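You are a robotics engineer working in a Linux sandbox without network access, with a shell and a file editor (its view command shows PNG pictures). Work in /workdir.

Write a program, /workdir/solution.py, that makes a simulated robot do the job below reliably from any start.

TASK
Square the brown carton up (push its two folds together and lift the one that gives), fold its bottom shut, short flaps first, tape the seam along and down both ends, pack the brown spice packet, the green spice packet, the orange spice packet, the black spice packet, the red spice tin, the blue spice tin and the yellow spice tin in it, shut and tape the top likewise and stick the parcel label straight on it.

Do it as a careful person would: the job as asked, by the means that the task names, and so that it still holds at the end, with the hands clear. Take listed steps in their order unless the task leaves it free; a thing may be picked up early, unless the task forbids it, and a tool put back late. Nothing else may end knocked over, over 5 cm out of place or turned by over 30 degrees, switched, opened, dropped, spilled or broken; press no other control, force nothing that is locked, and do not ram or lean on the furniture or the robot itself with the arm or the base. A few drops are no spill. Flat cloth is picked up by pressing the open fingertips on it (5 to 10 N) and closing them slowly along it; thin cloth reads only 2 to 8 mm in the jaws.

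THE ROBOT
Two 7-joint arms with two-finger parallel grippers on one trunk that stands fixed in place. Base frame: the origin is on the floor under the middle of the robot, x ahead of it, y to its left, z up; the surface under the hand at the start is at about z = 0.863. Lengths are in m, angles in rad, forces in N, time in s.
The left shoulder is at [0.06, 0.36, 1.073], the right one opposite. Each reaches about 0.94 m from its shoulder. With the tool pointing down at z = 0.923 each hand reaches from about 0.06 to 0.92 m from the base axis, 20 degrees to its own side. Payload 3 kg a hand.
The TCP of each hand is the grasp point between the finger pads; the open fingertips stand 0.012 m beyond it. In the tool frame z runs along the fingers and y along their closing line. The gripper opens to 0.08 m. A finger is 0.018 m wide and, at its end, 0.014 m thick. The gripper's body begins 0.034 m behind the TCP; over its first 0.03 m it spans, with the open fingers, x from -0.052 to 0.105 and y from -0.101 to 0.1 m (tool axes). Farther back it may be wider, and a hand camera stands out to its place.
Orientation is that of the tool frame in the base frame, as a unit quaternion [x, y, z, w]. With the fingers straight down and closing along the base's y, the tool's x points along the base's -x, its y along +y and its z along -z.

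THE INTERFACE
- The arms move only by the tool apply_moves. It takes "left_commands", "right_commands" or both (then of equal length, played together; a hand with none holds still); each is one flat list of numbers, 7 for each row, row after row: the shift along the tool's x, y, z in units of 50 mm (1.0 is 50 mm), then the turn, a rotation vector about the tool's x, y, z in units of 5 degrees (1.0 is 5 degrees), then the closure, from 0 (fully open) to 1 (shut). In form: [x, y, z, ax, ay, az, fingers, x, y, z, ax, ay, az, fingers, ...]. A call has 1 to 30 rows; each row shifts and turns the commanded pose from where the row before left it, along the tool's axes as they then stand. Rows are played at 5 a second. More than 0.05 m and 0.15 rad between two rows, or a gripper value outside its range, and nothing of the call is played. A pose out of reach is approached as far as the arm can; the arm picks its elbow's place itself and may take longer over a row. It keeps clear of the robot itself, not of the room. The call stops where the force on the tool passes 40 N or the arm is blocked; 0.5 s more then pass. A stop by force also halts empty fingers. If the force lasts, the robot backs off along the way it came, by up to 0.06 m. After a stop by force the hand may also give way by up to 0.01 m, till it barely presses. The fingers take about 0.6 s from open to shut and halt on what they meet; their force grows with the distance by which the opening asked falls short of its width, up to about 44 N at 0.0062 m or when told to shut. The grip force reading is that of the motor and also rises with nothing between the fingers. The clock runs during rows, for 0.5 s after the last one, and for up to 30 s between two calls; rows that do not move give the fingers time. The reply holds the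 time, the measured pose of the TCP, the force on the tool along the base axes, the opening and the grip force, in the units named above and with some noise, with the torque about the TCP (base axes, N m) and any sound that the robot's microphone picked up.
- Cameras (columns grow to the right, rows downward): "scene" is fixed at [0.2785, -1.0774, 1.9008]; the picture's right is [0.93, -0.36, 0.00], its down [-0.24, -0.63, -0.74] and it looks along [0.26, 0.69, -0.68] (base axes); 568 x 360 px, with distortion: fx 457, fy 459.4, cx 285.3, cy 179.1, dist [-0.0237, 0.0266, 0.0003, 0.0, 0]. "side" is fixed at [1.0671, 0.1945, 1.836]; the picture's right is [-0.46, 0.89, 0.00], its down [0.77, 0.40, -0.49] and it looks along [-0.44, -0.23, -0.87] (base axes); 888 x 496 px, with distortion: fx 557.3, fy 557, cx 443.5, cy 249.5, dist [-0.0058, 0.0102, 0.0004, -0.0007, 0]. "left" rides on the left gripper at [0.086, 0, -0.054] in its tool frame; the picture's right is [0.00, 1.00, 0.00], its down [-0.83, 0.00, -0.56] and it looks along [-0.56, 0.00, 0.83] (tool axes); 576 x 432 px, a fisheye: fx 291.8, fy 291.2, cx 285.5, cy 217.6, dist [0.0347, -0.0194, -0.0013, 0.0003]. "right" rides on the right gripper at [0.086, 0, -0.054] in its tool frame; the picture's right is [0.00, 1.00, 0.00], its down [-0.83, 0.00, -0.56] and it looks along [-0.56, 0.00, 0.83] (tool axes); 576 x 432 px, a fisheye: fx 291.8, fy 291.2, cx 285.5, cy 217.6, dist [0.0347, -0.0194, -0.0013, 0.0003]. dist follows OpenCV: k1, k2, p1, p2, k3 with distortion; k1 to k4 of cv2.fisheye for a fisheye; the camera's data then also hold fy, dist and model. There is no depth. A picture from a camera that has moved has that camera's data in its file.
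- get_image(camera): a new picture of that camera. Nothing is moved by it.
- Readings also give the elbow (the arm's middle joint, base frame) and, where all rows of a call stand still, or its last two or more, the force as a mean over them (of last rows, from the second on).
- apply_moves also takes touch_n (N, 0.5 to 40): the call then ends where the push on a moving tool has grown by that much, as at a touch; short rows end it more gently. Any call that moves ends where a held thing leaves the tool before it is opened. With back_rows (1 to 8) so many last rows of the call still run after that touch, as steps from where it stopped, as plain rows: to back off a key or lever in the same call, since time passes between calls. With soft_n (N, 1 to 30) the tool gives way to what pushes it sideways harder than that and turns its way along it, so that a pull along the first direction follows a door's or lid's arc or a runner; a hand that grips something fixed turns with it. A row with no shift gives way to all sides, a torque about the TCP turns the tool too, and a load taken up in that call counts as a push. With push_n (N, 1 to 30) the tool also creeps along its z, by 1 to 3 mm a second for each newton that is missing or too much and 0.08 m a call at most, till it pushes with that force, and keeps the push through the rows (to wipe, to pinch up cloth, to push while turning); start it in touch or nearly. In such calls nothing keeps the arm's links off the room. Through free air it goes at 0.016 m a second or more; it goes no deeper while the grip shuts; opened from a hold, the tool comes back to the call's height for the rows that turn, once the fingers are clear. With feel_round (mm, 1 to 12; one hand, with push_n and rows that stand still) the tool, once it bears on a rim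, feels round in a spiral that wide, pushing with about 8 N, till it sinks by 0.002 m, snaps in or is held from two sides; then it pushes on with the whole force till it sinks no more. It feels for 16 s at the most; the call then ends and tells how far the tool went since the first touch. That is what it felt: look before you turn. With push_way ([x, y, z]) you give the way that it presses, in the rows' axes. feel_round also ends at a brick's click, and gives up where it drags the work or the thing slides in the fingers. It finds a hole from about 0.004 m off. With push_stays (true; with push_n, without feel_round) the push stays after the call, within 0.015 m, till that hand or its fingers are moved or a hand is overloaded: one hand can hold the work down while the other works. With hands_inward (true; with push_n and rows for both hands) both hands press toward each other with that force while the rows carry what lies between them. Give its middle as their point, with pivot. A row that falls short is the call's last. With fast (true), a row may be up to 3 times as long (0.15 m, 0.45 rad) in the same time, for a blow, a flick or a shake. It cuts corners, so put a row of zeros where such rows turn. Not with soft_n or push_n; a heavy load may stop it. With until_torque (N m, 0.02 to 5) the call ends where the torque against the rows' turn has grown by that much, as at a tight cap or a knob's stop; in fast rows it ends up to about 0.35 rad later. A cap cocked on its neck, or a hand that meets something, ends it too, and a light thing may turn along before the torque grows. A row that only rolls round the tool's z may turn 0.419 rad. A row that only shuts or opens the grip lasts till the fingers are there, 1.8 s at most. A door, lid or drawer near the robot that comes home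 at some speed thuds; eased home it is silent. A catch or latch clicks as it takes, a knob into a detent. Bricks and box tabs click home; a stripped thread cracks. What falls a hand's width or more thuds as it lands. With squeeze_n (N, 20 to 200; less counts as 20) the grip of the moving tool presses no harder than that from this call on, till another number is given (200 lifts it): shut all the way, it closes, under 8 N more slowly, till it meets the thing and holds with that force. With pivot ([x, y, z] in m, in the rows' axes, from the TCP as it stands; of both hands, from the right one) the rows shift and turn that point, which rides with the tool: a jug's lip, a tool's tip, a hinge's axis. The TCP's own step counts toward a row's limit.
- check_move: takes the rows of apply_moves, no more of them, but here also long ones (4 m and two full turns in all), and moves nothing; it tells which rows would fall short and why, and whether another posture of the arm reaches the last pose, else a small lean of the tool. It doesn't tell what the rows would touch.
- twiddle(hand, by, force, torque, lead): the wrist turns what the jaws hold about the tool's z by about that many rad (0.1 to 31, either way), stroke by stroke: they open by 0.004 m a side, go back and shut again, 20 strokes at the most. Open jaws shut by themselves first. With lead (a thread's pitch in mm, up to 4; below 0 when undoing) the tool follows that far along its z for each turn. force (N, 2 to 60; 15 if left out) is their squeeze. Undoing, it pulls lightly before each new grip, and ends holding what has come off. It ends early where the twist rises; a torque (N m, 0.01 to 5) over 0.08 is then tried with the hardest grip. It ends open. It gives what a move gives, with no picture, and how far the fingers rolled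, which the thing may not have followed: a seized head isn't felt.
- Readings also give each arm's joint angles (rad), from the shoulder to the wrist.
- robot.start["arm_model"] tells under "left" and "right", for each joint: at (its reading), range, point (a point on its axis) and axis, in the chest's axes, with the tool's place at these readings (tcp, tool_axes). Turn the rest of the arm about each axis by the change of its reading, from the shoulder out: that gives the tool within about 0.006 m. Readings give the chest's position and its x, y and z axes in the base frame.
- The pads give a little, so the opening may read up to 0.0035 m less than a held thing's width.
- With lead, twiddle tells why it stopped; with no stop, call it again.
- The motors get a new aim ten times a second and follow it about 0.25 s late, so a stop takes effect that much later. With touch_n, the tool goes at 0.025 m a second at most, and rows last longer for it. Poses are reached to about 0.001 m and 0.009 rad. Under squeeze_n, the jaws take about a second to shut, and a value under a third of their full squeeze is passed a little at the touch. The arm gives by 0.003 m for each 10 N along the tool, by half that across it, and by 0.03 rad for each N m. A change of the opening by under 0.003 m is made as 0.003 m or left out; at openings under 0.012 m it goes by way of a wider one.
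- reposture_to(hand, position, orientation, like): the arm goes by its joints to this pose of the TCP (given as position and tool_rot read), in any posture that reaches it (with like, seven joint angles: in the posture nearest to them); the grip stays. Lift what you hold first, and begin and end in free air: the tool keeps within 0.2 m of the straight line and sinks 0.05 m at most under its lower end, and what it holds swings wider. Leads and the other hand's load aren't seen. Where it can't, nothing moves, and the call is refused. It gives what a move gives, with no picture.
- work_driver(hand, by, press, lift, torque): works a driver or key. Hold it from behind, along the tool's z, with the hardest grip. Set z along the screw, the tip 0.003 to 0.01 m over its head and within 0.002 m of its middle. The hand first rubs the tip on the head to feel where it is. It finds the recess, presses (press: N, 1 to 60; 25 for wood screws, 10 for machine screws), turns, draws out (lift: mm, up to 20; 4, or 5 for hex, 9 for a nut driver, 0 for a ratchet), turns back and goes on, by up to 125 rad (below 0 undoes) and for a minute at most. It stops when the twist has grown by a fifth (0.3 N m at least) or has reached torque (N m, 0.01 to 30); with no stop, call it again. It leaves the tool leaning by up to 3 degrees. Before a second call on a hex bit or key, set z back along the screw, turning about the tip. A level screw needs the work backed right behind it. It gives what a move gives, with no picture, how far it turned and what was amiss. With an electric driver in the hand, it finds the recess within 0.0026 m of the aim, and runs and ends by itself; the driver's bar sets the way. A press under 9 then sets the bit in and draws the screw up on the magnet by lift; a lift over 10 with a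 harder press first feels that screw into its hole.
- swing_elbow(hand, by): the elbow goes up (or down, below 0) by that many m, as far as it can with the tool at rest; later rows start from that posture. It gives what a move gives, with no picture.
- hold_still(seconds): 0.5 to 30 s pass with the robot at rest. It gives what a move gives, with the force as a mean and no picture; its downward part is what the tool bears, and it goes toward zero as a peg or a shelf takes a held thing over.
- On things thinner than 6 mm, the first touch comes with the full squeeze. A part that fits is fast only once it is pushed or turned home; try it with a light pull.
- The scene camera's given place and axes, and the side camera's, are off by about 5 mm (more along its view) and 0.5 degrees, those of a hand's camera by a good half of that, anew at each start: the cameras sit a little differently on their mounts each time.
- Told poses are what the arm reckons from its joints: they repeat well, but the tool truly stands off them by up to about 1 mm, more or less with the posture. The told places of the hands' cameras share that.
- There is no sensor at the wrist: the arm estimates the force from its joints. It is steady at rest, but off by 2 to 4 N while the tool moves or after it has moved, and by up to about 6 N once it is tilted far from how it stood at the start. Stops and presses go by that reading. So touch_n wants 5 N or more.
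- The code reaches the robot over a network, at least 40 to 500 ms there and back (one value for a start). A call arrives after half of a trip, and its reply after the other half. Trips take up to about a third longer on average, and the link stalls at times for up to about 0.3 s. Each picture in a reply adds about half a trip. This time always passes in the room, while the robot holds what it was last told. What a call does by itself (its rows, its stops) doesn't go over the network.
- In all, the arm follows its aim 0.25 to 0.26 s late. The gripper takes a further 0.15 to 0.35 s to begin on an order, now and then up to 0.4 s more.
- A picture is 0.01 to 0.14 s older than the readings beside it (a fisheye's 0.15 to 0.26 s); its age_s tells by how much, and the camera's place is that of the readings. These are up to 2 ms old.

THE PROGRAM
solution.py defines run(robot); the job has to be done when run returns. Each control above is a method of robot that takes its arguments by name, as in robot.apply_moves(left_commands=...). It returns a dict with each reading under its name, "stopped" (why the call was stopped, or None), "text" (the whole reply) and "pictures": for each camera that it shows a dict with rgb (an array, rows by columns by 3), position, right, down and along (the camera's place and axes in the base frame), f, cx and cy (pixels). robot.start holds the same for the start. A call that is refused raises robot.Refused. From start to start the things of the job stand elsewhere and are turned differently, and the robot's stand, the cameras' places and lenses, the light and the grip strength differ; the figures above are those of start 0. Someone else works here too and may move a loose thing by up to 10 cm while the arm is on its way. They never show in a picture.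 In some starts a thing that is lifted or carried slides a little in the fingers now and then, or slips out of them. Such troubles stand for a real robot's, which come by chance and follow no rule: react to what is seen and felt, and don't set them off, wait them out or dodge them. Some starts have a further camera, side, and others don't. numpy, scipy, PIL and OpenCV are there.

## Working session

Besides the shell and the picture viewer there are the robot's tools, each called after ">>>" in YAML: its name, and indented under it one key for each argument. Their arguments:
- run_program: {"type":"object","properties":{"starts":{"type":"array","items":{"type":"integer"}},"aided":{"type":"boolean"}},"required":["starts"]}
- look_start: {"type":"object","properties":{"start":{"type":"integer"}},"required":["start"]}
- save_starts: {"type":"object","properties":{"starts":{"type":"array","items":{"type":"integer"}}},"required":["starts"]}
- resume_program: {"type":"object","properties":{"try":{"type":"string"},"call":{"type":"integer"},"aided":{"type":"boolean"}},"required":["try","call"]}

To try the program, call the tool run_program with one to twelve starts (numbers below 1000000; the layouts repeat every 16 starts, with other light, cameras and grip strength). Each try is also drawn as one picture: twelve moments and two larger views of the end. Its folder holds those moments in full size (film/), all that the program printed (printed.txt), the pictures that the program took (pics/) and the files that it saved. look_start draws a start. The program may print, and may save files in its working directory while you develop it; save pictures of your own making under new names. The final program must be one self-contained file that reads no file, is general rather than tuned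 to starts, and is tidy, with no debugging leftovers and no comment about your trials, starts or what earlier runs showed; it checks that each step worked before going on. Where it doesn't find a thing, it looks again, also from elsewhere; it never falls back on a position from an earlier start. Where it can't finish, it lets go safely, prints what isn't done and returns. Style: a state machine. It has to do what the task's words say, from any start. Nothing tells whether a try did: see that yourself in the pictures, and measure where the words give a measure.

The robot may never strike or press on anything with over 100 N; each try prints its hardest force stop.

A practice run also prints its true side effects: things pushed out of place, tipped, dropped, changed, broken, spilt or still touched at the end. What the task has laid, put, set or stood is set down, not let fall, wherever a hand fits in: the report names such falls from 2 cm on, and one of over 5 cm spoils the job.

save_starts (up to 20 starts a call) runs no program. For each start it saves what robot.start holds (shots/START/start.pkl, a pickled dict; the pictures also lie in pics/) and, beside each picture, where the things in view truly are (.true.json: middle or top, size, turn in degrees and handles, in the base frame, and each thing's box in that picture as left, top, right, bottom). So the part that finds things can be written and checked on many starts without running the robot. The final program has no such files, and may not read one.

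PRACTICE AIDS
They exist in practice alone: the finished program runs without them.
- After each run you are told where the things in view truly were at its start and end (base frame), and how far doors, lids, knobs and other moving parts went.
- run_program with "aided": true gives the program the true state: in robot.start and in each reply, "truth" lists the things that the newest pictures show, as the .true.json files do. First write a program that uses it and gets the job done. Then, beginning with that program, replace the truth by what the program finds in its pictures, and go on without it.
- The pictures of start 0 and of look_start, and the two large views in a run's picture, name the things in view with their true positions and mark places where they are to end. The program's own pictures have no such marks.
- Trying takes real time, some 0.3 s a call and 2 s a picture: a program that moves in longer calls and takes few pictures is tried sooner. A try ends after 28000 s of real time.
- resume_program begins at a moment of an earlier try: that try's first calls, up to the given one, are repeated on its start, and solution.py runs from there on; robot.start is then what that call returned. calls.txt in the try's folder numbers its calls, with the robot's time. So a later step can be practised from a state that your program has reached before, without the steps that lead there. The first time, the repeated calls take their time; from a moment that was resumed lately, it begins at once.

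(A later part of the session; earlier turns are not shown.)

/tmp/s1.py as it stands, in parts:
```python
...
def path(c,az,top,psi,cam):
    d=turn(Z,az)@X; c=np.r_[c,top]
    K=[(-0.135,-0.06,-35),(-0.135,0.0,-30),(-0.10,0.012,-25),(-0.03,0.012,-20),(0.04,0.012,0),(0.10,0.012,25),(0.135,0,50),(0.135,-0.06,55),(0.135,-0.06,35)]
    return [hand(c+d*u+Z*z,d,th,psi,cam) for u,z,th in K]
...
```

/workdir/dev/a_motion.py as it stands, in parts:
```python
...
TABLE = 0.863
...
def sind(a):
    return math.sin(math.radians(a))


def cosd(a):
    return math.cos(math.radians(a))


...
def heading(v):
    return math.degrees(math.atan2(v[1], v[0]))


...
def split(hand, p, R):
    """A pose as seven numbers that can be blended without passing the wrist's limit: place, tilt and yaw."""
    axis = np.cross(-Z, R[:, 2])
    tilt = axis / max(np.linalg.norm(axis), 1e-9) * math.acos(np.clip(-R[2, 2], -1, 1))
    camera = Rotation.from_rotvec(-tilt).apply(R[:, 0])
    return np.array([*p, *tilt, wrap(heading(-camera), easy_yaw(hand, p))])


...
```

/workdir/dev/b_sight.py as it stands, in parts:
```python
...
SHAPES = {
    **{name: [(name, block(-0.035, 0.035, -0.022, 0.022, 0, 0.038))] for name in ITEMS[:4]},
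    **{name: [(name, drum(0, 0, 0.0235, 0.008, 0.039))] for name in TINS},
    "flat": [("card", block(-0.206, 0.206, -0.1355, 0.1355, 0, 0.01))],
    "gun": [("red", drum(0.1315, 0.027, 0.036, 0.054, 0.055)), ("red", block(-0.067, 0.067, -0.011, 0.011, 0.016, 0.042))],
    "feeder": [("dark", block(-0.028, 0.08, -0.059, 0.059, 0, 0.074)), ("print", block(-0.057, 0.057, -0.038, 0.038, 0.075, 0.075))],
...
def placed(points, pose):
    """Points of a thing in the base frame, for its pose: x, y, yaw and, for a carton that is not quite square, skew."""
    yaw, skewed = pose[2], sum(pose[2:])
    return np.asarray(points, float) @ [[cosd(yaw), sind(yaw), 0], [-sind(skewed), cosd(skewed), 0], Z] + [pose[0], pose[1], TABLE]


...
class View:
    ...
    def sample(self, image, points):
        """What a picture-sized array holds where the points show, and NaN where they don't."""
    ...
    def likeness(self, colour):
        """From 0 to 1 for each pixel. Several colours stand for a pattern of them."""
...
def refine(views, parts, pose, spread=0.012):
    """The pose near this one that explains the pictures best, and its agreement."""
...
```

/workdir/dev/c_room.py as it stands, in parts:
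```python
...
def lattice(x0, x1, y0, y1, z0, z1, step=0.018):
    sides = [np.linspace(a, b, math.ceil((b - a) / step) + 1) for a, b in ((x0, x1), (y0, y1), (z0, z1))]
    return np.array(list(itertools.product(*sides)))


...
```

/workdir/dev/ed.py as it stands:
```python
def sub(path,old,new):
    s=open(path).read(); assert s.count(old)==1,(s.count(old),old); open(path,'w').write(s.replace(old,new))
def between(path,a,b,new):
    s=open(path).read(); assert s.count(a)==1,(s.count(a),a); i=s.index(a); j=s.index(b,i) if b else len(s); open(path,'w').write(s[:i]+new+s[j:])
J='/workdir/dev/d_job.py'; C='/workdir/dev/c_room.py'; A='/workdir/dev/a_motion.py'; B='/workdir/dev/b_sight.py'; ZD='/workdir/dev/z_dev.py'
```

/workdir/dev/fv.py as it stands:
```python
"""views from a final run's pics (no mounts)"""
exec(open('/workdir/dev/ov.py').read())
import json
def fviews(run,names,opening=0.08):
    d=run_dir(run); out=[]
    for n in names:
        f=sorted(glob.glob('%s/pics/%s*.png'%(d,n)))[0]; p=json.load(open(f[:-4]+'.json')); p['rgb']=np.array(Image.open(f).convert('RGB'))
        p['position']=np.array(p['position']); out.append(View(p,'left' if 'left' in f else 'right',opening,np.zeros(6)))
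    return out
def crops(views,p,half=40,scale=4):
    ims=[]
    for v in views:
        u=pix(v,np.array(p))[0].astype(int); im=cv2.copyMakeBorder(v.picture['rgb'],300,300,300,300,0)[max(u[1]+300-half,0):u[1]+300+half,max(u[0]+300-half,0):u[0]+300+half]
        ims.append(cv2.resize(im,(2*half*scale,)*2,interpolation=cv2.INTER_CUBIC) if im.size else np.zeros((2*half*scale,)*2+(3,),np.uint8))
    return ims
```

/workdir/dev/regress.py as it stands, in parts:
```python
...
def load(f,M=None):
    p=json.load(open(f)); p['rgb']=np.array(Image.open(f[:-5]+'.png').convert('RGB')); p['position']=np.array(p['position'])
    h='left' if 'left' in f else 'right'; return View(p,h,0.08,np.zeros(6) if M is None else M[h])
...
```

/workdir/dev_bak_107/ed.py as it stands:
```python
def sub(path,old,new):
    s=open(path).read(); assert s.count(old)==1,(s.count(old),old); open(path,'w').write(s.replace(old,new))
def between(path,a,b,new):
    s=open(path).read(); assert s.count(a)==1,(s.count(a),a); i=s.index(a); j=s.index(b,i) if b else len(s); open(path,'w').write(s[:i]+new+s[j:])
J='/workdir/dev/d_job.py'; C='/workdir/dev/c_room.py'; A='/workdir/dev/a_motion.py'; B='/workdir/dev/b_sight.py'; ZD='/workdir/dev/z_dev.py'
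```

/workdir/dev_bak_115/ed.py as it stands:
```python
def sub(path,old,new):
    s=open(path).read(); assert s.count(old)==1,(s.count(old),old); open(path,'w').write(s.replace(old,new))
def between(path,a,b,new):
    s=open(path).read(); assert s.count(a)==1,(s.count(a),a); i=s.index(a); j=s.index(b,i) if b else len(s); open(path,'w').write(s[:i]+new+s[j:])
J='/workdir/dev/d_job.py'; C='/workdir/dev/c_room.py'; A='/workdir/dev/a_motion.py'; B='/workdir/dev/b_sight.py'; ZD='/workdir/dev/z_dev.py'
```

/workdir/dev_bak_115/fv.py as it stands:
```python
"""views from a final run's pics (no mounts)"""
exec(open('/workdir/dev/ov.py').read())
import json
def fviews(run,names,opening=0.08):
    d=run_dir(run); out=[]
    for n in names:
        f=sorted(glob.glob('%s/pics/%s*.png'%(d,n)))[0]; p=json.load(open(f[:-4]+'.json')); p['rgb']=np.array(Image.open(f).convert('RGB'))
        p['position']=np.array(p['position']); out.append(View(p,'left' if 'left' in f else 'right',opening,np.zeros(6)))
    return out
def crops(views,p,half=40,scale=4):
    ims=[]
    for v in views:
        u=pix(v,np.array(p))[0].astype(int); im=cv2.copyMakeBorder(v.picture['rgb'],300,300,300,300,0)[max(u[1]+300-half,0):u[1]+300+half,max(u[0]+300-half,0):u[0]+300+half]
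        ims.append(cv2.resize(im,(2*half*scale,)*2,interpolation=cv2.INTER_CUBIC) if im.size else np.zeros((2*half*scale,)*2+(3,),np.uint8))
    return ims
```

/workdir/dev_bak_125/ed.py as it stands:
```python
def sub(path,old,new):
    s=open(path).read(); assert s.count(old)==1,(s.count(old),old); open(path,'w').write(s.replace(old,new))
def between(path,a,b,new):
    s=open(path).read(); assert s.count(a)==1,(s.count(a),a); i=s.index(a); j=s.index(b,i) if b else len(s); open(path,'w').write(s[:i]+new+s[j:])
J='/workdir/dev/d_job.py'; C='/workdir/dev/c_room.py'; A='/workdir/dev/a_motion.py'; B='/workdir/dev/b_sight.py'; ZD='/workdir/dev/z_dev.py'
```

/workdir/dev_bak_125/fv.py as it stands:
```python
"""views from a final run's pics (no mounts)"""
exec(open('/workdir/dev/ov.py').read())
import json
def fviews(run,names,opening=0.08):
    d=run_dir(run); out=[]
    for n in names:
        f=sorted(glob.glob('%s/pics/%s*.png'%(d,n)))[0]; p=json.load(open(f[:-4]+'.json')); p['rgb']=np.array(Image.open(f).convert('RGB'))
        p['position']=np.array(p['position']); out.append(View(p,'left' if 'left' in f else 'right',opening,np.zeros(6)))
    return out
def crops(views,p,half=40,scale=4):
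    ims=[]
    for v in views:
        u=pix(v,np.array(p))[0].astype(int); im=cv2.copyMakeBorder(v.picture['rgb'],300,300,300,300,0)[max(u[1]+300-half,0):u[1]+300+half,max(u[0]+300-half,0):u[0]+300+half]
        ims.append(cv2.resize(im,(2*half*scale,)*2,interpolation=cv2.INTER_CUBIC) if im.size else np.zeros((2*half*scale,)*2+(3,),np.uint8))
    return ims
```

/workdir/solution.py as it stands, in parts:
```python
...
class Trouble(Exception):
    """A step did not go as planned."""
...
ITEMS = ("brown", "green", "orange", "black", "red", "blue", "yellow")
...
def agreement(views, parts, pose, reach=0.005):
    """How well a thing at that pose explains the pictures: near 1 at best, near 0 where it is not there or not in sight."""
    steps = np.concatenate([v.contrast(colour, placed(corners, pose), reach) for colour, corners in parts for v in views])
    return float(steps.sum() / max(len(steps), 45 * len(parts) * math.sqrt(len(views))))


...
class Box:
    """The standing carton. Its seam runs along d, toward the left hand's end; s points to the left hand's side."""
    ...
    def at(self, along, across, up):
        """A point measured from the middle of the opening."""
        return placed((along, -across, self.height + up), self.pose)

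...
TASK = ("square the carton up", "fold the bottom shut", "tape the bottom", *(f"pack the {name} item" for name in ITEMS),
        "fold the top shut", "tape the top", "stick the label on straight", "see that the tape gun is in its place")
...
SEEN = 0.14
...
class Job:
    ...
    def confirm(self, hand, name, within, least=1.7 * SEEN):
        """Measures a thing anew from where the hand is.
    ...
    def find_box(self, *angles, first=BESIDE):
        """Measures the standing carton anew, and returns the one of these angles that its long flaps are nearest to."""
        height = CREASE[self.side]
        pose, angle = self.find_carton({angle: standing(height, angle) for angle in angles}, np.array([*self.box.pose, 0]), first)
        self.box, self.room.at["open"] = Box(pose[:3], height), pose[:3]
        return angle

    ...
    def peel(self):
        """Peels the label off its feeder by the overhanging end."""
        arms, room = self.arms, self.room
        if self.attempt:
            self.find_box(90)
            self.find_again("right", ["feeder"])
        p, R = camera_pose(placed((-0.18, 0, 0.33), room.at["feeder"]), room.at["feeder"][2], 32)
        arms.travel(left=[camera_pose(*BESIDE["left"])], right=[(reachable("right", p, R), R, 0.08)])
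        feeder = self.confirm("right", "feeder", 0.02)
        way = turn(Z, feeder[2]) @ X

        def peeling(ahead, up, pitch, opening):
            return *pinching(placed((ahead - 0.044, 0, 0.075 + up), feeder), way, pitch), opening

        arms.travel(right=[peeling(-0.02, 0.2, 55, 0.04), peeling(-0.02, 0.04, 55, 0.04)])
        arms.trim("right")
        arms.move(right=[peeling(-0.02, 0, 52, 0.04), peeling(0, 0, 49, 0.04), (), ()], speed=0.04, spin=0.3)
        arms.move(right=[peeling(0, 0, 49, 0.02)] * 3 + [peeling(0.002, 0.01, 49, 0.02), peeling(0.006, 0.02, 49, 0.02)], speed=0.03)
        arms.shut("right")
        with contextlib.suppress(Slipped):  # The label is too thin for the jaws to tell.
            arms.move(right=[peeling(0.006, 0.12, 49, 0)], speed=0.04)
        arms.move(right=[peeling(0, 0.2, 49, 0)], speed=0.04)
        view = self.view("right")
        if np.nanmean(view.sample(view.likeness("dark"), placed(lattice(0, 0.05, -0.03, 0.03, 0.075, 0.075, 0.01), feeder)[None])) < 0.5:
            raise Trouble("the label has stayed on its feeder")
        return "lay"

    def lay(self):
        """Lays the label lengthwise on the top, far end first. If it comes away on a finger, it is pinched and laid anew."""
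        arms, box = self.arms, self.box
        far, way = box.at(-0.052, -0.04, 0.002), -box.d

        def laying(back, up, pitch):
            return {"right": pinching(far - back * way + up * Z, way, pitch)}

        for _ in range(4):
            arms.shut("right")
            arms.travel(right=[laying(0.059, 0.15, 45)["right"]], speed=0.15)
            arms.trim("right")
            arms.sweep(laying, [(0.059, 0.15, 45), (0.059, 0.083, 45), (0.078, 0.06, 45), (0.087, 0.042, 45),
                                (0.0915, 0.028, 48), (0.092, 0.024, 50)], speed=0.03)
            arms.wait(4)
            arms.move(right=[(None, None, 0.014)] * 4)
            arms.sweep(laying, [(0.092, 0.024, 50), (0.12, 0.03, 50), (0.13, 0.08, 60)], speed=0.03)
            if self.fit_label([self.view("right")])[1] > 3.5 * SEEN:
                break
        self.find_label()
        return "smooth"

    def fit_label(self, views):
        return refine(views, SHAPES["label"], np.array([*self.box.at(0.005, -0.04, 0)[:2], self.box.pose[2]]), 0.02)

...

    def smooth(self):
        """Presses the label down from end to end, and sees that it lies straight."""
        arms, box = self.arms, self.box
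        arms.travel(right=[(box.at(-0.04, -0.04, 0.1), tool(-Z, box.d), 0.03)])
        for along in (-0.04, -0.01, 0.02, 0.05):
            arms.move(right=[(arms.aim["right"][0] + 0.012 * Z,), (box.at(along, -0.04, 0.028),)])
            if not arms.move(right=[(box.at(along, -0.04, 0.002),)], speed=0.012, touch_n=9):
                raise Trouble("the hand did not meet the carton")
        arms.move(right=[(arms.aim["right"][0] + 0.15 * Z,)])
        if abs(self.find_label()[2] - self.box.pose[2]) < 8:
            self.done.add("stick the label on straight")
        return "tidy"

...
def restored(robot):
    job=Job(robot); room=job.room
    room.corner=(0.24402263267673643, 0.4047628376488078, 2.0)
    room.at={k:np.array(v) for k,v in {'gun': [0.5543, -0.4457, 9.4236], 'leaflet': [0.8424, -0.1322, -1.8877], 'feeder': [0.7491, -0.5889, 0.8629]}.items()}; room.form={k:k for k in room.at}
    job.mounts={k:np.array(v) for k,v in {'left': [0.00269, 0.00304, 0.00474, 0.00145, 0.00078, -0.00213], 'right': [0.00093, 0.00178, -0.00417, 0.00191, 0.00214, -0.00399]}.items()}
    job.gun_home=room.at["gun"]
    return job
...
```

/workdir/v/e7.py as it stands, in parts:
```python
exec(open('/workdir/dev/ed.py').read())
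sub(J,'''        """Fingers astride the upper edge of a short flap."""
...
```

View /workdir/v/m.png

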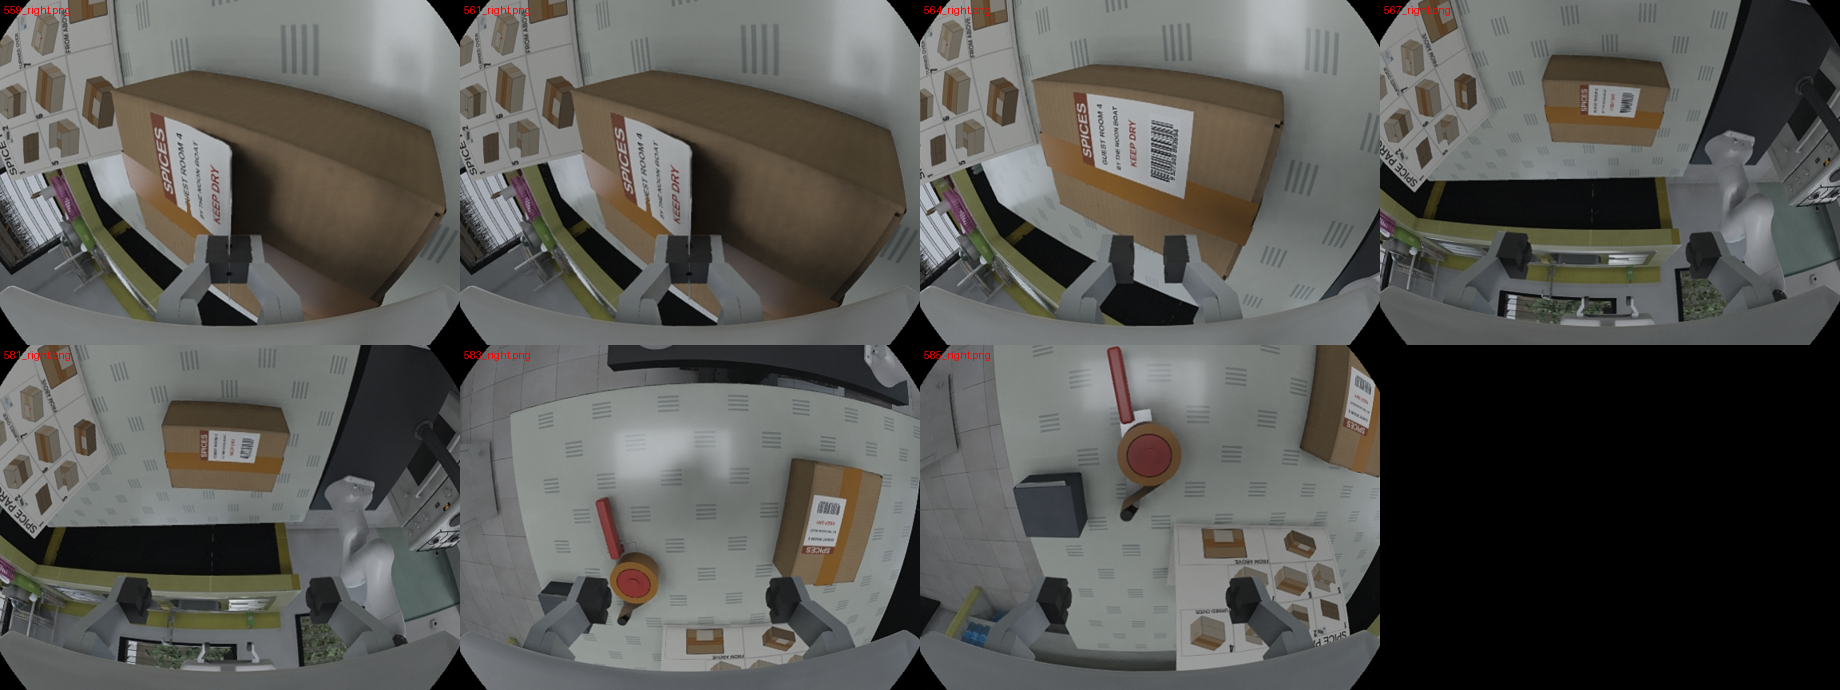

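```bash
cd /workdir; grep -n '"feeder"' dev/b_sight.py; cat > /tmp/t.py <<'EOF'
exec(open('/workdir/dev/fv.py').read())
import os
for d in sorted(glob.glob('/workdir/runs/1[012][04567]_start*')):
    run=os.path.basename(d)
    if run[:3] not in ('104','107','115','116','125'): continue
    fs=sorted(glob.glob(d+'/pics/*_right.json'),key=lambda f:int(os.path.basename(f).split('_')[0]))
    out=[]
    feeder=None
    for i,f in enumerate(fs):
        if i<len(fs)*0.5: continue
        j=json.load(open(f)); p=np.array(j['position'])
        if abs(p[2]-TABLE-0.33)<0.004 and p[1]<-0.4:
            v=fviews(run,[os.path.basename(f)[:-5]])
            if feeder is None:
                a=np.array(j['along']); yaw=heading(-np.array(j['down'])); g=np.array([*(p[:2]+0.18*np.array([cosd(yaw),sind(yaw)])),yaw])
                feeder,sc=refine(v,SHAPES['feeder'],g)
            pts=placed(lattice(0, 0.05, -0.03, 0.03, 0.075, 0.075, 0.01), feeder)[None]
            w=fviews(run,[os.path.basename(fs[i+1])[:-5]],0.0)[0]
            out.append("%.2f/%.2f"%(np.nanmean(v[0].sample(v[0].likeness("dark"),pts)),np.nanmean(w.sample(w.likeness("dark"),pts))))
    print(run,out[:3],end='; ')
EOF
python3 /tmp/t.py 2>&1 | tail -20
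```

```text
37:    "feeder": [("dark", block(-0.028, 0.08, -0.059, 0.059, 0, 0.074)), ("print", block(-0.057, 0.057, -0.038, 0.038, 0.075, 0.075))],
44:        "flat": range(0, 180, 6), "gun": range(0, 360, 10), "feeder": range(-45, 46, 10), "leaflet": range(-40, 41, 5)}
/tmp/t.py:19: RuntimeWarning: Mean of empty slice
  out.append("%.2f/%.2f"%(np.nanmean(v[0].sample(v[0].likeness("dark"),pts)),np.nanmean(w.sample(w.likeness("dark"),pts))))
104_start72 ['nan/nan']; 104_start73 ['nan/nan']; 104_start74 ['nan/nan']; 104_start75 ['nan/nan']; 104_start76 ['nan/nan']; 104_start77 ['nan/nan']; 104_start78 ['nan/nan']; 104_start79 ['nan/nan']; 107_start80 ['nan/nan']; 107_start81 ['nan/nan']; 107_start82 ['nan/nan']; 107_start83 ['nan/nan']; 107_start84 ['nan/nan']; 107_start85 ['nan/nan']; 107_start86 ['nan/nan']; 107_start87 []; 107_start88 []; 107_start89 ['nan/nan']; 107_start90 ['nan/nan']; 107_start91 ['nan/nan']; 115_start100 ['nan/nan']; 115_start101 ['nan/nan']; 115_start87 ['nan/nan']; 115_start88 ['nan/nan']; 115_start92 ['nan/nan']; 115_start93 ['nan/nan']; 115_start94 ['nan/nan']; 115_start95 []; 115_start96 ['nan/nan']; 115_start97 ['nan/nan']; 115_start98 ['nan/nan']; 115_start99 ['nan/nan']; 116_start102 ['nan/nan']; 116_start103 ['nan/nan']; 116_start104 ['nan/nan']; 116_start105 ['nan/nan']; 116_start106 ['nan/nan']; 116_start107 ['nan/nan']; 116_start108 ['nan/nan']; 116_start109 ['nan/nan']; 116_start110 ['nan/nan']; 116_start111 ['nan/nan']; 116_start112 ['nan/nan']; 116_start95 ['nan/nan']; 125_start113 ['nan/nan']; 125_start114 ['nan/nan', 'nan/nan', 'nan/nan']; 125_start115 ['nan/nan']; 125_start116 ['nan/nan']; 125_start117 ['nan/nan']; 125_start118 ['nan/nan']; 125_start119 ['nan/nan']; 125_start120 ['nan/nan']; 125_start121 ['nan/nan']; 125_start122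 ['nan/nan']; 125_start123 ['nan/nan']; 125_start124 ['nan/nan']; 
```

```bash
cd /workdir; sed -i "s/yaw=heading(-np.array(j\['down'\]))/yaw=heading(a)/; s/feeder,sc=refine(v,SHAPES\['feeder'\],g)/feeder,sc=refine(v,SHAPES['feeder'],g,0.02)/" /tmp/t.py; python3 /tmp/t.py 2>&1 | tail -20
```

```text
104_start72 ['0.00/0.65']; 104_start73 ['0.00/0.87']; 104_start74 ['0.00/0.89']; 104_start75 ['0.00/0.77']; 104_start76 ['0.01/0.84']; 104_start77 ['0.00/0.66']; 104_start78 ['0.00/0.58']; 104_start79 ['0.00/0.86']; 107_start80 ['0.01/0.68']; 107_start81 ['0.00/0.82']; 107_start82 ['0.00/0.50']; 107_start83 ['0.00/0.63']; 107_start84 ['0.00/0.86']; 107_start85 ['0.00/0.69']; 107_start86 ['0.00/0.80']; 107_start87 []; 107_start88 []; 107_start89 ['0.00/0.66']; 107_start90 ['0.00/0.80']; 107_start91 ['0.00/0.81']; 115_start100 ['0.00/0.79']; 115_start101 ['0.00/0.86']; 115_start87 ['0.00/0.80']; 115_start88 ['0.00/0.56']; 115_start92 ['0.00/0.82']; 115_start93 ['0.00/0.76']; 115_start94 ['0.00/0.64']; 115_start95 []; 115_start96 ['0.01/0.76']; 115_start97 ['0.00/0.83']; 115_start98 ['0.00/0.70']; 115_start99 ['0.00/0.71']; 116_start102 ['0.01/0.71']; 116_start103 ['0.00/0.63']; 116_start104 ['0.00/0.71']; 116_start105 ['0.01/0.77']; 116_start106 ['0.00/0.77']; 116_start107 ['0.00/0.77']; 116_start108 ['0.00/0.82']; 116_start109 ['0.00/0.74']; 116_start110 ['0.00/0.60']; 116_start111 ['0.00/0.72']; 116_start112 ['0.00/0.66']; 116_start95 ['0.00/0.67']; 125_start113 ['0.00/0.67']; 125_start114 ['0.69/0.57', '0.69/0.58', '0.68/0.57']; 125_start115 ['0.00/0.74']; 125_start116 ['0.00/0.82']; 125_start117 ['0.00/0.77']; 125_start118 ['0.00/0.76']; 125_start119 ['0.00/0.66']; 125_start120 ['0.00/0.78']; 125_start121 ['0.00/0.79']; 125_start122 ['0.00/0.95']; 125_start123 ['0.00/0.75'];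 125_start124 ['0.00/0.75']; 
```

```bash
cd /workdir; python3 - <<'EOF'
exec(open('dev/ed.py').read())
sub(J,'''        feeder = self.confirm("right", "feeder", 0.02)
''','''        feeder = self.confirm("right", "feeder", 0.02)
        if self.is_bare(feeder):
            raise Trouble("there is no label on the feeder")
''')
between(J,'''        view = self.view("right")
        if np.nanmean(view.sample(view.likeness("dark"), placed(lattice(0, 0.05''','''    def lay(self):''','''        if not self.is_bare(feeder):
            raise Trouble("the label has stayed on its feeder")
        return "lay"

    def is_bare(self, feeder):
        """Whether the right hand's camera sees the feeder's dark top where the label would lie."""
        view, top = self.view("right"), placed(lattice(0, 0.05, -0.03, 0.03, 0.075, 0.075, 0.01), feeder)
        return np.nanmean(view.sample(view.likeness("dark"), top[None])) > 0.25

''')
between(J,'''            if self.fit_label([self.view("right")])[1] > 3.5 * SEEN:''','''    def smooth(self):''','''            if laid := self.find_label([self.view("right")])[1] > 3.5 * SEEN:
                break
        self.find_box(90)
        return "smooth" if laid or self.find_label(self.views)[1] > 2 * SEEN else "peel"

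    def find_label(self, views):
        """The label's pose on the carton, and its agreement."""
        return refine(views, SHAPES["label"], np.array([*self.box.at(0.005, -0.04, 0)[:2], self.box.pose[2]]), 0.02)

''')
sub(J,'''        if abs(self.find_label()[2] - self.box.pose[2]) < 8:
''','''        self.find_box(90)
        pose, score = self.find_label(self.views)
        if score > 2 * SEEN and abs(pose[2] - self.box.pose[2]) < 8:
''')
EOF
cat dev/[a-y]_*.py > final_v6.py; cp final_v6.py solution.py; diff final_v5.py final_v6.py; awk 'length>140' solution.py; python3 -m pyflakes solution.py 2>&1 | head; python3 -c "import solution"; cp -r dev dev_bak_130
```

```text
8c8
<               place -> fold -> tape -> label -> smooth -> tidy -> done      (the top)
---
>               place -> fold -> tape -> peel -> lay -> smooth -> tidy        (the top)
1453c1453
<         return "flip" if self.side == "bottom" else "label"
---
>         return "flip" if self.side == "bottom" else "peel"
1807,1808c1807,1808
<     def label(self):
<         """Peels the label off by its overhanging end, and lays it lengthwise on the top, far end first."""
---
>     def peel(self):
>         """Peels the label off its feeder by the overhanging end."""
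1815c1815,1817
<         box, feeder = self.box, self.confirm("right", "feeder", 0.02)
---
>         feeder = self.confirm("right", "feeder", 0.02)
>         if self.is_bare(feeder):
>             raise Trouble("there is no label on the feeder")
1829,1830c1831
<         view = self.view("right")
<         if np.nanmean(view.sample(view.likeness("dark"), placed(lattice(0, 0.05, -0.03, 0.03, 0.075, 0.075, 0.01), feeder)[None])) < 0.5:
---
>         if not self.is_bare(feeder):
1831a1833,1842
>         return "lay"
> 
>     def is_bare(self, feeder):
>         """Whether the right hand's camera sees the feeder's dark top where the label would lie."""
>         view, top = self.view("right"), placed(lattice(0, 0.05, -0.03, 0.03, 0.075, 0.075, 0.01), feeder)
>         return np.nanmean(view.sample(view.likeness("dark"), top[None])) > 0.25
> 
>     def lay(self):
>         """Lays the label lengthwise on the top, far end first. If it comes away on a finger, it is pinched and laid anew."""
>         arms, box = self.arms, self.box
1837,1846c1848,1858
<         arms.travel(right=[laying(0.059, 0.15, 45)["right"]], speed=0.15)
<         arms.trim("right")
<         arms.sweep(laying, [(0.059, 0.15, 45), (0.059, 0.083, 45), (0.078, 0.06, 45), (0.087, 0.042, 45),
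<                             (0.0915, 0.028, 48), (0.092, 0.024, 50)], speed=0.03)
<         arms.move(right=[(None, None, 0.014)] * 4)
<         arms.sweep(laying, [(0.092, 0.024, 50), (0.12, 0.03, 50), (0.13, 0.08, 60)], speed=0.03)
<         self.find_label()
<         return "smooth"
< 
<     def find_label(self):
---
>         for _ in range(4):
>             arms.shut("right")
>             arms.travel(right=[laying(0.059, 0.15, 45)["right"]], speed=0.15)
>             arms.trim("right")
>             arms.sweep(laying, [(0.059, 0.15, 45), (0.059, 0.083, 45), (0.078, 0.06, 45), (0.087, 0.042, 45),
>                                 (0.0915, 0.028, 48), (0.092, 0.024, 50)], speed=0.03)
>             arms.wait(4)
>             arms.move(right=[(None, None, 0.014)] * 4)
>             arms.sweep(laying, [(0.092, 0.024, 50), (0.12, 0.03, 50), (0.13, 0.08, 60)], speed=0.03)
>             if laid := self.find_label([self.view("right")])[1] > 3.5 * SEEN:
>                 break
1848,1851c1860,1864
<         pose, score = refine(self.views, SHAPES["label"], np.array([*self.box.at(0.005, -0.04, 0)[:2], self.box.pose[2]]), 0.02)
<         if score < 2 * SEEN:
<             raise Trouble("the label is not on the carton")
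<         return pose
---
>         return "smooth" if laid or self.find_label(self.views)[1] > 2 * SEEN else "peel"
> 
>     def find_label(self, views):
>         """The label's pose on the carton, and its agreement."""
>         return refine(views, SHAPES["label"], np.array([*self.box.at(0.005, -0.04, 0)[:2], self.box.pose[2]]), 0.02)
1862c1875,1877
<         if abs(self.find_label()[2] - self.box.pose[2]) < 8:
---
>         self.find_box(90)
>         pose, score = self.find_label(self.views)
>         if score > 2 * SEEN and abs(pose[2] - self.box.pose[2]) < 8:
python3.13: No module named pyflakes
```

```bash
cd /workdir; cat > /tmp/probe3.txt <<'EOF'
def run(robot):
    job=restored(robot); arms=job.arms; job.side="top"; job.box=box=Box((0.539,0.016,176),0.103); job.room.at["open"]=box.pose
    job.packed=set(ITEMS); job.done=set(TASK[:12]); job.lifted={"gun"}
    arms.told_opening["right"]=0
    print(job.is_bare(job.room.at["feeder"]))
    job.state="lay"; job.run()
EOF
cat dev/[a-y]_*.py /tmp/st.txt /tmp/probe3.txt > solution.py
```

```text
(no output)
```

>>> resume_program:
  try: "125_start114"
  call: 493

```text
start 114: the program ran to its end; ended at 1345 s after 29 calls; force stops 0; side effects: none; picture: runs/130_start114/film.png
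truly, at the start (base frame, m): brown carton middle [0.689, -0.019, 0.865], turned -90.0 degrees; spice packet middle [0.726, 0.163, 0.882], turned -81.0 degrees; brown carton inside top [0.644, -0.019, 0.951], turned -90.0 degrees; spice packet middle [0.905, 0.152, 0.882], turned -33.0 degrees; spice packet middle [0.818, 0.232, 0.882], turned -5.0 degrees; spice packet middle [0.631, 0.358, 0.882], turned -154.0 degrees; spice tin middle [0.589, 0.224, 0.882], turned 125.0 degrees; spice tin middle [0.443, 0.212, 0.882], turned -155.0 degrees; spice tin middle [0.667, 0.278, 0.882], turned -15.0 degrees; parcel label middle [0.746, -0.591, 0.938], turned -89.0 degrees; brown carton back bottom flap middle [0.596, -0.19, 0.875], turned to 0.0 degrees (shut 90.0, open 0.0); brown carton right bottom flap middle [0.601, -0.225, 0.868], turned to -0.0 degrees (shut 90.0, open 0.0); brown carton back wall middle [0.69, -0.189, 0.875], turned to 178.0 degrees (shut 90.0, open 0.0); brown carton front bottom flap middle [0.595, -0.02, 0.865], turned to 0.0 degrees (shut 90.0, open 0.0); brown carton right wall middle [0.69, -0.224, 0.868], turned to 2.0 degrees (shut 90.0, open 0.0); brown carton left bottom flap middle [0.598, 0.015, 0.872], turned to 0.0 degrees (shut 90.0, open 0.0)
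truly, at the end (base frame, m): brown carton middle [0.532, -0.07, 0.915], turned 175.0 degrees; parcel label middle [0.529, -0.025, 0.968], turned -95.0 degrees; red tape gun middle [0.643, -0.414, 0.892], turned 10.0 degrees; brown carton back top flap middle [0.54, 0.06, 0.966], turned to 90.2 degrees (shut 90.0, open 0.0); label feeder middle [0.772, -0.591, 0.9], turned -89.0 degrees; brown carton right top flap middle [0.459, 0.023, 0.962], turned to 89.9 degrees (shut 90.0, open 0.0); brown carton back wall middle [0.543, 0.103, 0.915], turned to 91.0 degrees (shut 90.0, open 0.0); brown carton left top flap middle [0.616, 0.01, 0.962], turned to 89.9 degrees (shut 90.0, open 0.0); brown carton front top flap middle [0.536, -0.027, 0.966], turned to 90.2 degrees (shut 90.0, open 0.0)
truly, parts that move: brown carton back bottom flap turns from 90 (shut) to 0 (open) degrees: 0 at the start, 0 to 0 on the way, 0 at the end; brown carton right bottom flap turns from 90 (shut) to 0 (open) degrees: -0 at the start, -0 to -0 on the way, -0 at the end; brown carton back wall turns from 90 (shut) to 0 (open) degrees: 178 at the start, 91 to 178 on the way, 91 at the end; brown carton front bottom flap turns from 90 (shut) to 0 (open) degrees: 0 at the start, 0 to 0 on the way, 0 at the end; brown carton right wall turns from 90 (shut) to 0 (open) degrees: 2 at the start, 2 to 89 on the way, 89 at the end; brown carton left bottom flap turns from 90 (shut) to 0 (open) degrees: 0 at the start, 0 to 0 on the way, 0 at the end; brown carton back top flap turns from 90 (shut) to 0 (open) degrees: 90.3 at the start, 90.2 to 90.3 on the way, 90.2 at the end; brown carton right top flap turns from 90 (shut) to 0 (open) degrees: 90 at the start, 89.9 to 90 on the way, 89.9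 at the end
True
```

```bash
cd /workdir; cp final_v6.py solution.py
```

```text
(no output)
```

>>> run_program:
  starts: [125,126,127,128,129,130,131,132,133,134,135,136]

```text
start 125: the program ran to its end; ended at 1312 s after 541 calls; force stops 0; side effects: none; picture: runs/131_start125/film.png
truly, at the start (base frame, m): brown carton middle [0.66, -0.014, 0.865], turned -94.0 degrees; spice packet middle [0.698, 0.412, 0.882], turned -110.0 degrees; brown carton inside top [0.616, -0.012, 0.951], turned -94.0 degrees; spice packet middle [0.385, 0.196, 0.882], turned -85.0 degrees; spice packet middle [0.552, 0.324, 0.882], turned 158.0 degrees; spice packet middle [0.877, 0.267, 0.882], turned 15.0 degrees; spice tin middle [0.707, 0.309, 0.882], turned -158.0 degrees; spice tin middle [0.514, 0.208, 0.882], turned 66.0 degrees; spice tin middle [0.603, 0.212, 0.882], turned 60.0 degrees; parcel label middle [0.691, -0.551, 0.938], turned -88.0 degrees; brown carton back bottom flap middle [0.556, -0.178, 0.875], turned to 0.0 degrees (shut 90.0, open 0.0); brown carton back wall middle [0.65, -0.184, 0.875], turned to 178.0 degrees (shut 90.0, open 0.0); brown carton front bottom flap middle [0.567, -0.009, 0.865], turned to 0.0 degrees (shut 90.0, open 0.0); brown carton left bottom flap middle [0.573, 0.026, 0.872], turned to 0.0 degrees (shut 90.0, open 0.0); brown carton left wall middle [0.663, 0.021, 0.872], turned to 2.0 degrees (shut 90.0, open 0.0); brown carton back top flap middle [0.743, -0.19, 0.875], turned to 0.0 degrees (shut 90.0, open 0.0)
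truly, at the end (base frame, m): brown carton middle [0.531, -0.068, 0.915], turned 176.0 degrees; spice packet middle [0.629, 0.057, 0.889], turned 102.0 degrees; brown carton inside top [0.537, 0.018, 0.871], turned 176.0 degrees; spice packet middle [0.448, 0.071, 0.889], turned 76.0 degrees; spice packet middle [0.492, 0.065, 0.889], turned -104.0 degrees; spice packet middle [0.555, 0.056, 0.887], turned 85.0 degrees; spice tin middle [0.626, -0.019, 0.89], turned 152.0 degrees; spice tin middle [0.444, -0.007, 0.89], turned 3.0 degrees; spice tin middle [0.535, -0.023, 0.886], turned 90.0 degrees; parcel label middle [0.529, -0.018, 0.968], turned -93.0 degrees; red tape gun middle [0.604, -0.377, 0.892], turned 13.0 degrees; label feeder middle [0.717, -0.55, 0.9], turned -88.0 degrees; brown carton back top flap middle [0.54, 0.062, 0.966], turned to 90.2 degrees (shut 90.0, open 0.0); brown carton right top flap middle [0.458, 0.024, 0.962], turned to 89.9 degrees (shut 90.0, open 0.0); brown carton back wall middle [0.543, 0.105, 0.915], turned to 90.3 degrees (shut 90.0, open 0.0); brown carton left top flap middle [0.615, 0.012, 0.962], turned to 89.9 degrees (shut 90.0, open 0.0)
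truly, parts that move: brown carton back bottom flap turns from 90 (shut) to 0 (open) degrees: 0 at the start, -0.7 to 90.3 on the way, 90 at the end; brown carton back wall turns from 90 (shut) to 0 (open) degrees: 178 at the start, 90 to 178 on the way, 90.3 at the end; brown carton front bottom flap turns from 90 (shut) to 0 (open) degrees: 0 at the start, 0 to 90.3 on the way, 90 at the end; brown carton left bottom flap turns from 90 (shut) to 0 (open) degrees: 0 at the start, -1.4 to 120.4 on the way, 89.7 at the end; brown carton left wall turns from 90 (shut) to 0 (open) degrees: 2 at the start, 2 to 131.6 on the way, 89.7 at the end; brown carton back top flap turns from 90 (shut) to 0 (open) degrees: 0 at the start, 0 to 90.3 on the way, 90.2 at the end; brown carton left top flap turns from 90 (shut) to 0 (open) degrees: 0 at the start, -1.5 to 121.9 on the way, 89.9 at the end; brown carton right bottom flap turns from 90 (shut) to 0 (open) degrees: -0 at the start, -1.7 to 122.3 on the way, 89.8 at the end
tape: the held thing has slipped out
pack: the held thing has slipped out
tape: the held thing has slipped out

start 126: the program ran to its end; ended at 1097 s after 482 calls; force stops 0; side effects: none; picture: runs/131_start126/film.png
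truly, at the start (base frame, m): brown carton middle [0.636, -0.056, 0.865], turned -80.0 degrees; spice packet middle [0.773, 0.138, 0.882], turned 167.0 degrees; brown carton inside top [0.593, -0.064, 0.951], turned -80.0 degrees; spice packet middle [0.828, 0.215, 0.882], turned 14.0 degrees; spice packet middle [0.415, 0.107, 0.882], turned 137.0 degrees; spice packet middle [0.704, 0.316, 0.882], turned -113.0 degrees; spice tin middle [0.676, 0.222, 0.882], turned -61.0 degrees; spice tin middle [0.581, 0.179, 0.882], turned -94.0 degrees; spice tin middle [0.561, 0.303, 0.882], turned -105.0 degrees; parcel label middle [0.676, -0.613, 0.938], turned -89.0 degrees; brown carton back bottom flap middle [0.574, -0.24, 0.875], turned to 0.0 degrees (shut 90.0, open 0.0); brown carton back wall middle [0.666, -0.223, 0.875], turned to 178.0 degrees (shut 90.0, open 0.0); brown carton back top flap middle [0.758, -0.207, 0.875], turned to 0.0 degrees (shut 90.0, open 0.0); brown carton right top flap middle [0.761, -0.242, 0.868], turned to -0.0 degrees (shut 90.0, open 0.0); brown carton front bottom flap middle [0.544, -0.072, 0.865], turned to 0.0 degrees (shut 90.0, open 0.0); red tape gun middle [0.778, -0.459, 0.892], turned -3.0 degrees
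truly, at the end (base frame, m): brown carton middle [0.534, -0.068, 0.915], turned 175.0 degrees; spice packet middle [0.451, 0.073, 0.889], turned 77.0 degrees; spice packet middle [0.497, 0.064, 0.889], turned 76.0 degrees; spice packet middle [0.558, 0.057, 0.887], turned 86.0 degrees; spice tin middle [0.54, -0.01, 0.886], turned -141.0 degrees; parcel label middle [0.534, -0.022, 0.968], turned -94.0 degrees; red tape gun middle [0.778, -0.459, 0.892], turned -3.0 degrees; brown carton back top flap middle [0.542, 0.062, 0.966], turned to 90.2 degrees (shut 90.0, open 0.0); label feeder middle [0.702, -0.612, 0.9], turned -89.0 degrees; brown carton right top flap middle [0.462, 0.025, 0.962], turned to 89.9 degrees (shut 90.0, open 0.0); brown carton back wall middle [0.546, 0.105, 0.915], turned to 91.0 degrees (shut 90.0, open 0.0); brown carton left top flap middle [0.618, 0.011, 0.962], turned to 89.9 degrees (shut 90.0, open 0.0); brown carton front top flap middle [0.538, -0.025, 0.966], turned to 90.2 degrees (shut 90.0, open 0.0)
truly, parts that move: brown carton back bottom flap turns from 90 (shut) to 0 (open) degrees: 0 at the start, -0.4 to 90.3 on the way, 90 at the end; brown carton back wall turns from 90 (shut) to 0 (open) degrees: 178 at the start, 48.7 to 178 on the way, 91 at the end; brown carton back top flap turns from 90 (shut) to 0 (open) degrees: 0 at the start, 0 to 90.3 on the way, 90.2 at the end; brown carton right top flap turns from 90 (shut) to 0 (open) degrees: -0 at the start, -0.1 to 121.6 on the way, 89.9 at the end; brown carton front bottom flap turns from 90 (shut) to 0 (open) degrees: 0 at the start, 0 to 90.3 on the way, 90 at the end; brown carton left bottom flap turns from 90 (shut) to 0 (open) degrees: 0 at the start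, -0.5 to 119 on the way, 89.7 at the end; brown carton left wall turns from 90 (shut) to 0 (open) degrees: 2 at the start, 2 to 131.3 on the way, 89 at the end; brown carton left top flap turns from 90 (shut) to 0 (open) degrees: 0 at the start, -1.5 to 114.1 on the way, 89.9 at the end

start 127: the program ran to its end; ended at 1095 s after 477 calls; force stops 0; side effects: none; picture: runs/131_start127/film.png
truly, at the start (base frame, m): spice packet middle [0.812, 0.264, 0.882], turned -168.0 degrees; brown carton inside top [0.676, 0.085, 0.951], turned -112.0 degrees; spice packet middle [0.691, 0.396, 0.882], turned -150.0 degrees; spice packet middle [0.856, 0.394, 0.882], turned 54.0 degrees; spice packet middle [0.924, 0.271, 0.882], turned 106.0 degrees; spice tin middle [0.586, 0.283, 0.882], turned -41.0 degrees; spice tin middle [0.529, 0.142, 0.882], turned 144.0 degrees; spice tin middle [0.525, 0.41, 0.882], turned 77.0 degrees; parcel label middle [0.717, -0.557, 0.938], turned -87.0 degrees; brown carton back wall middle [0.652, -0.09, 0.875], turned to 178.0 degrees (shut 90.0, open 0.0); brown carton back top flap middle [0.739, -0.125, 0.875], turned to 0.0 degrees (shut 90.0, open 0.0); brown carton right wall middle [0.639, -0.122, 0.868], turned to 2.0 degrees (shut 90.0, open 0.0); brown carton right top flap middle [0.722, -0.156, 0.868], turned to -0.0 degrees (shut 90.0, open 0.0); brown carton back bottom flap middle [0.566, -0.054, 0.875], turned to 0.0 degrees (shut 90.0, open 0.0); brown carton right bottom flap middle [0.556, -0.088, 0.868], turned to -0.0 degrees (shut 90.0, open 0.0); brown carton front top flap middle [0.804, 0.032, 0.865], turned to 0.0 degrees (shut 90.0, open 0.0)
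truly, at the end (base frame, m): brown carton middle [0.533, -0.068, 0.915], turned 176.0 degrees; brown carton inside top [0.539, 0.019, 0.871], turned 176.0 degrees; spice packet middle [0.446, 0.068, 0.889], turned -98.0 degrees; spice packet middle [0.557, 0.058, 0.887], turned -95.0 degrees; spice tin middle [0.628, -0.013, 0.89], turned -83.0 degrees; spice tin middle [0.448, -0.003, 0.89], turned 97.0 degrees; spice tin middle [0.539, -0.009, 0.886], turned 29.0 degrees; parcel label middle [0.535, -0.021, 0.968], turned -94.0 degrees; red tape gun middle [0.654, -0.37, 0.892], turned 5.0 degrees; label feeder middle [0.743, -0.556, 0.9], turned -87.0 degrees; brown carton back top flap middle [0.541, 0.062, 0.966], turned to 90.2 degrees (shut 90.0, open 0.0); brown carton right top flap middle [0.46, 0.024, 0.962], turned to 89.9 degrees (shut 90.0, open 0.0); brown carton left top flap middle [0.617, 0.013, 0.962], turned to 89.9 degrees (shut 90.0, open 0.0); brown carton back wall middle [0.544, 0.105, 0.915], turned to 90.1 degrees (shut 90.0, open 0.0); brown carton front top flap middle [0.536, -0.025, 0.966], turned to 90.2 degrees (shut 90.0, open 0.0)
truly, parts that move: brown carton back wall turns from 90 (shut) to 0 (open) degrees: 178 at the start, 89.9 to 178 on the way, 90.1 at the end; brown carton back top flap turns from 90 (shut) to 0 (open) degrees: 0 at the start, 0 to 90.3 on the way, 90.2 at the end; brown carton right wall turns from 90 (shut) to 0 (open) degrees: 2 at the start, 2 to 131.5 on the way, 89.9 at the end; brown carton right top flap turns from 90 (shut) to 0 (open) degrees: -0 at the start, -0 to 119.1 on the way, 89.9 at the end; brown carton back bottom flap turns from 90 (shut) to 0 (open) degrees: 0 at the start, -0.5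 to 90.3 on the way, 90 at the end; brown carton right bottom flap turns from 90 (shut) to 0 (open) degrees: -0 at the start, -1.5 to 122.3 on the way, 89.7 at the end; brown carton front top flap turns from 90 (shut) to 0 (open) degrees: 0 at the start, 0 to 90.3 on the way, 90.2 at the end; brown carton left bottom flap turns from 90 (shut) to 0 (open) degrees: 0 at the start, -1.2 to 118.1 on the way, 89.7 at the end
pack: the held thing has slipped out

start 128: the program ran to its end; ended at 1486 s after 632 calls; force stops 0; side effects: none; picture: runs/131_start128/film.png
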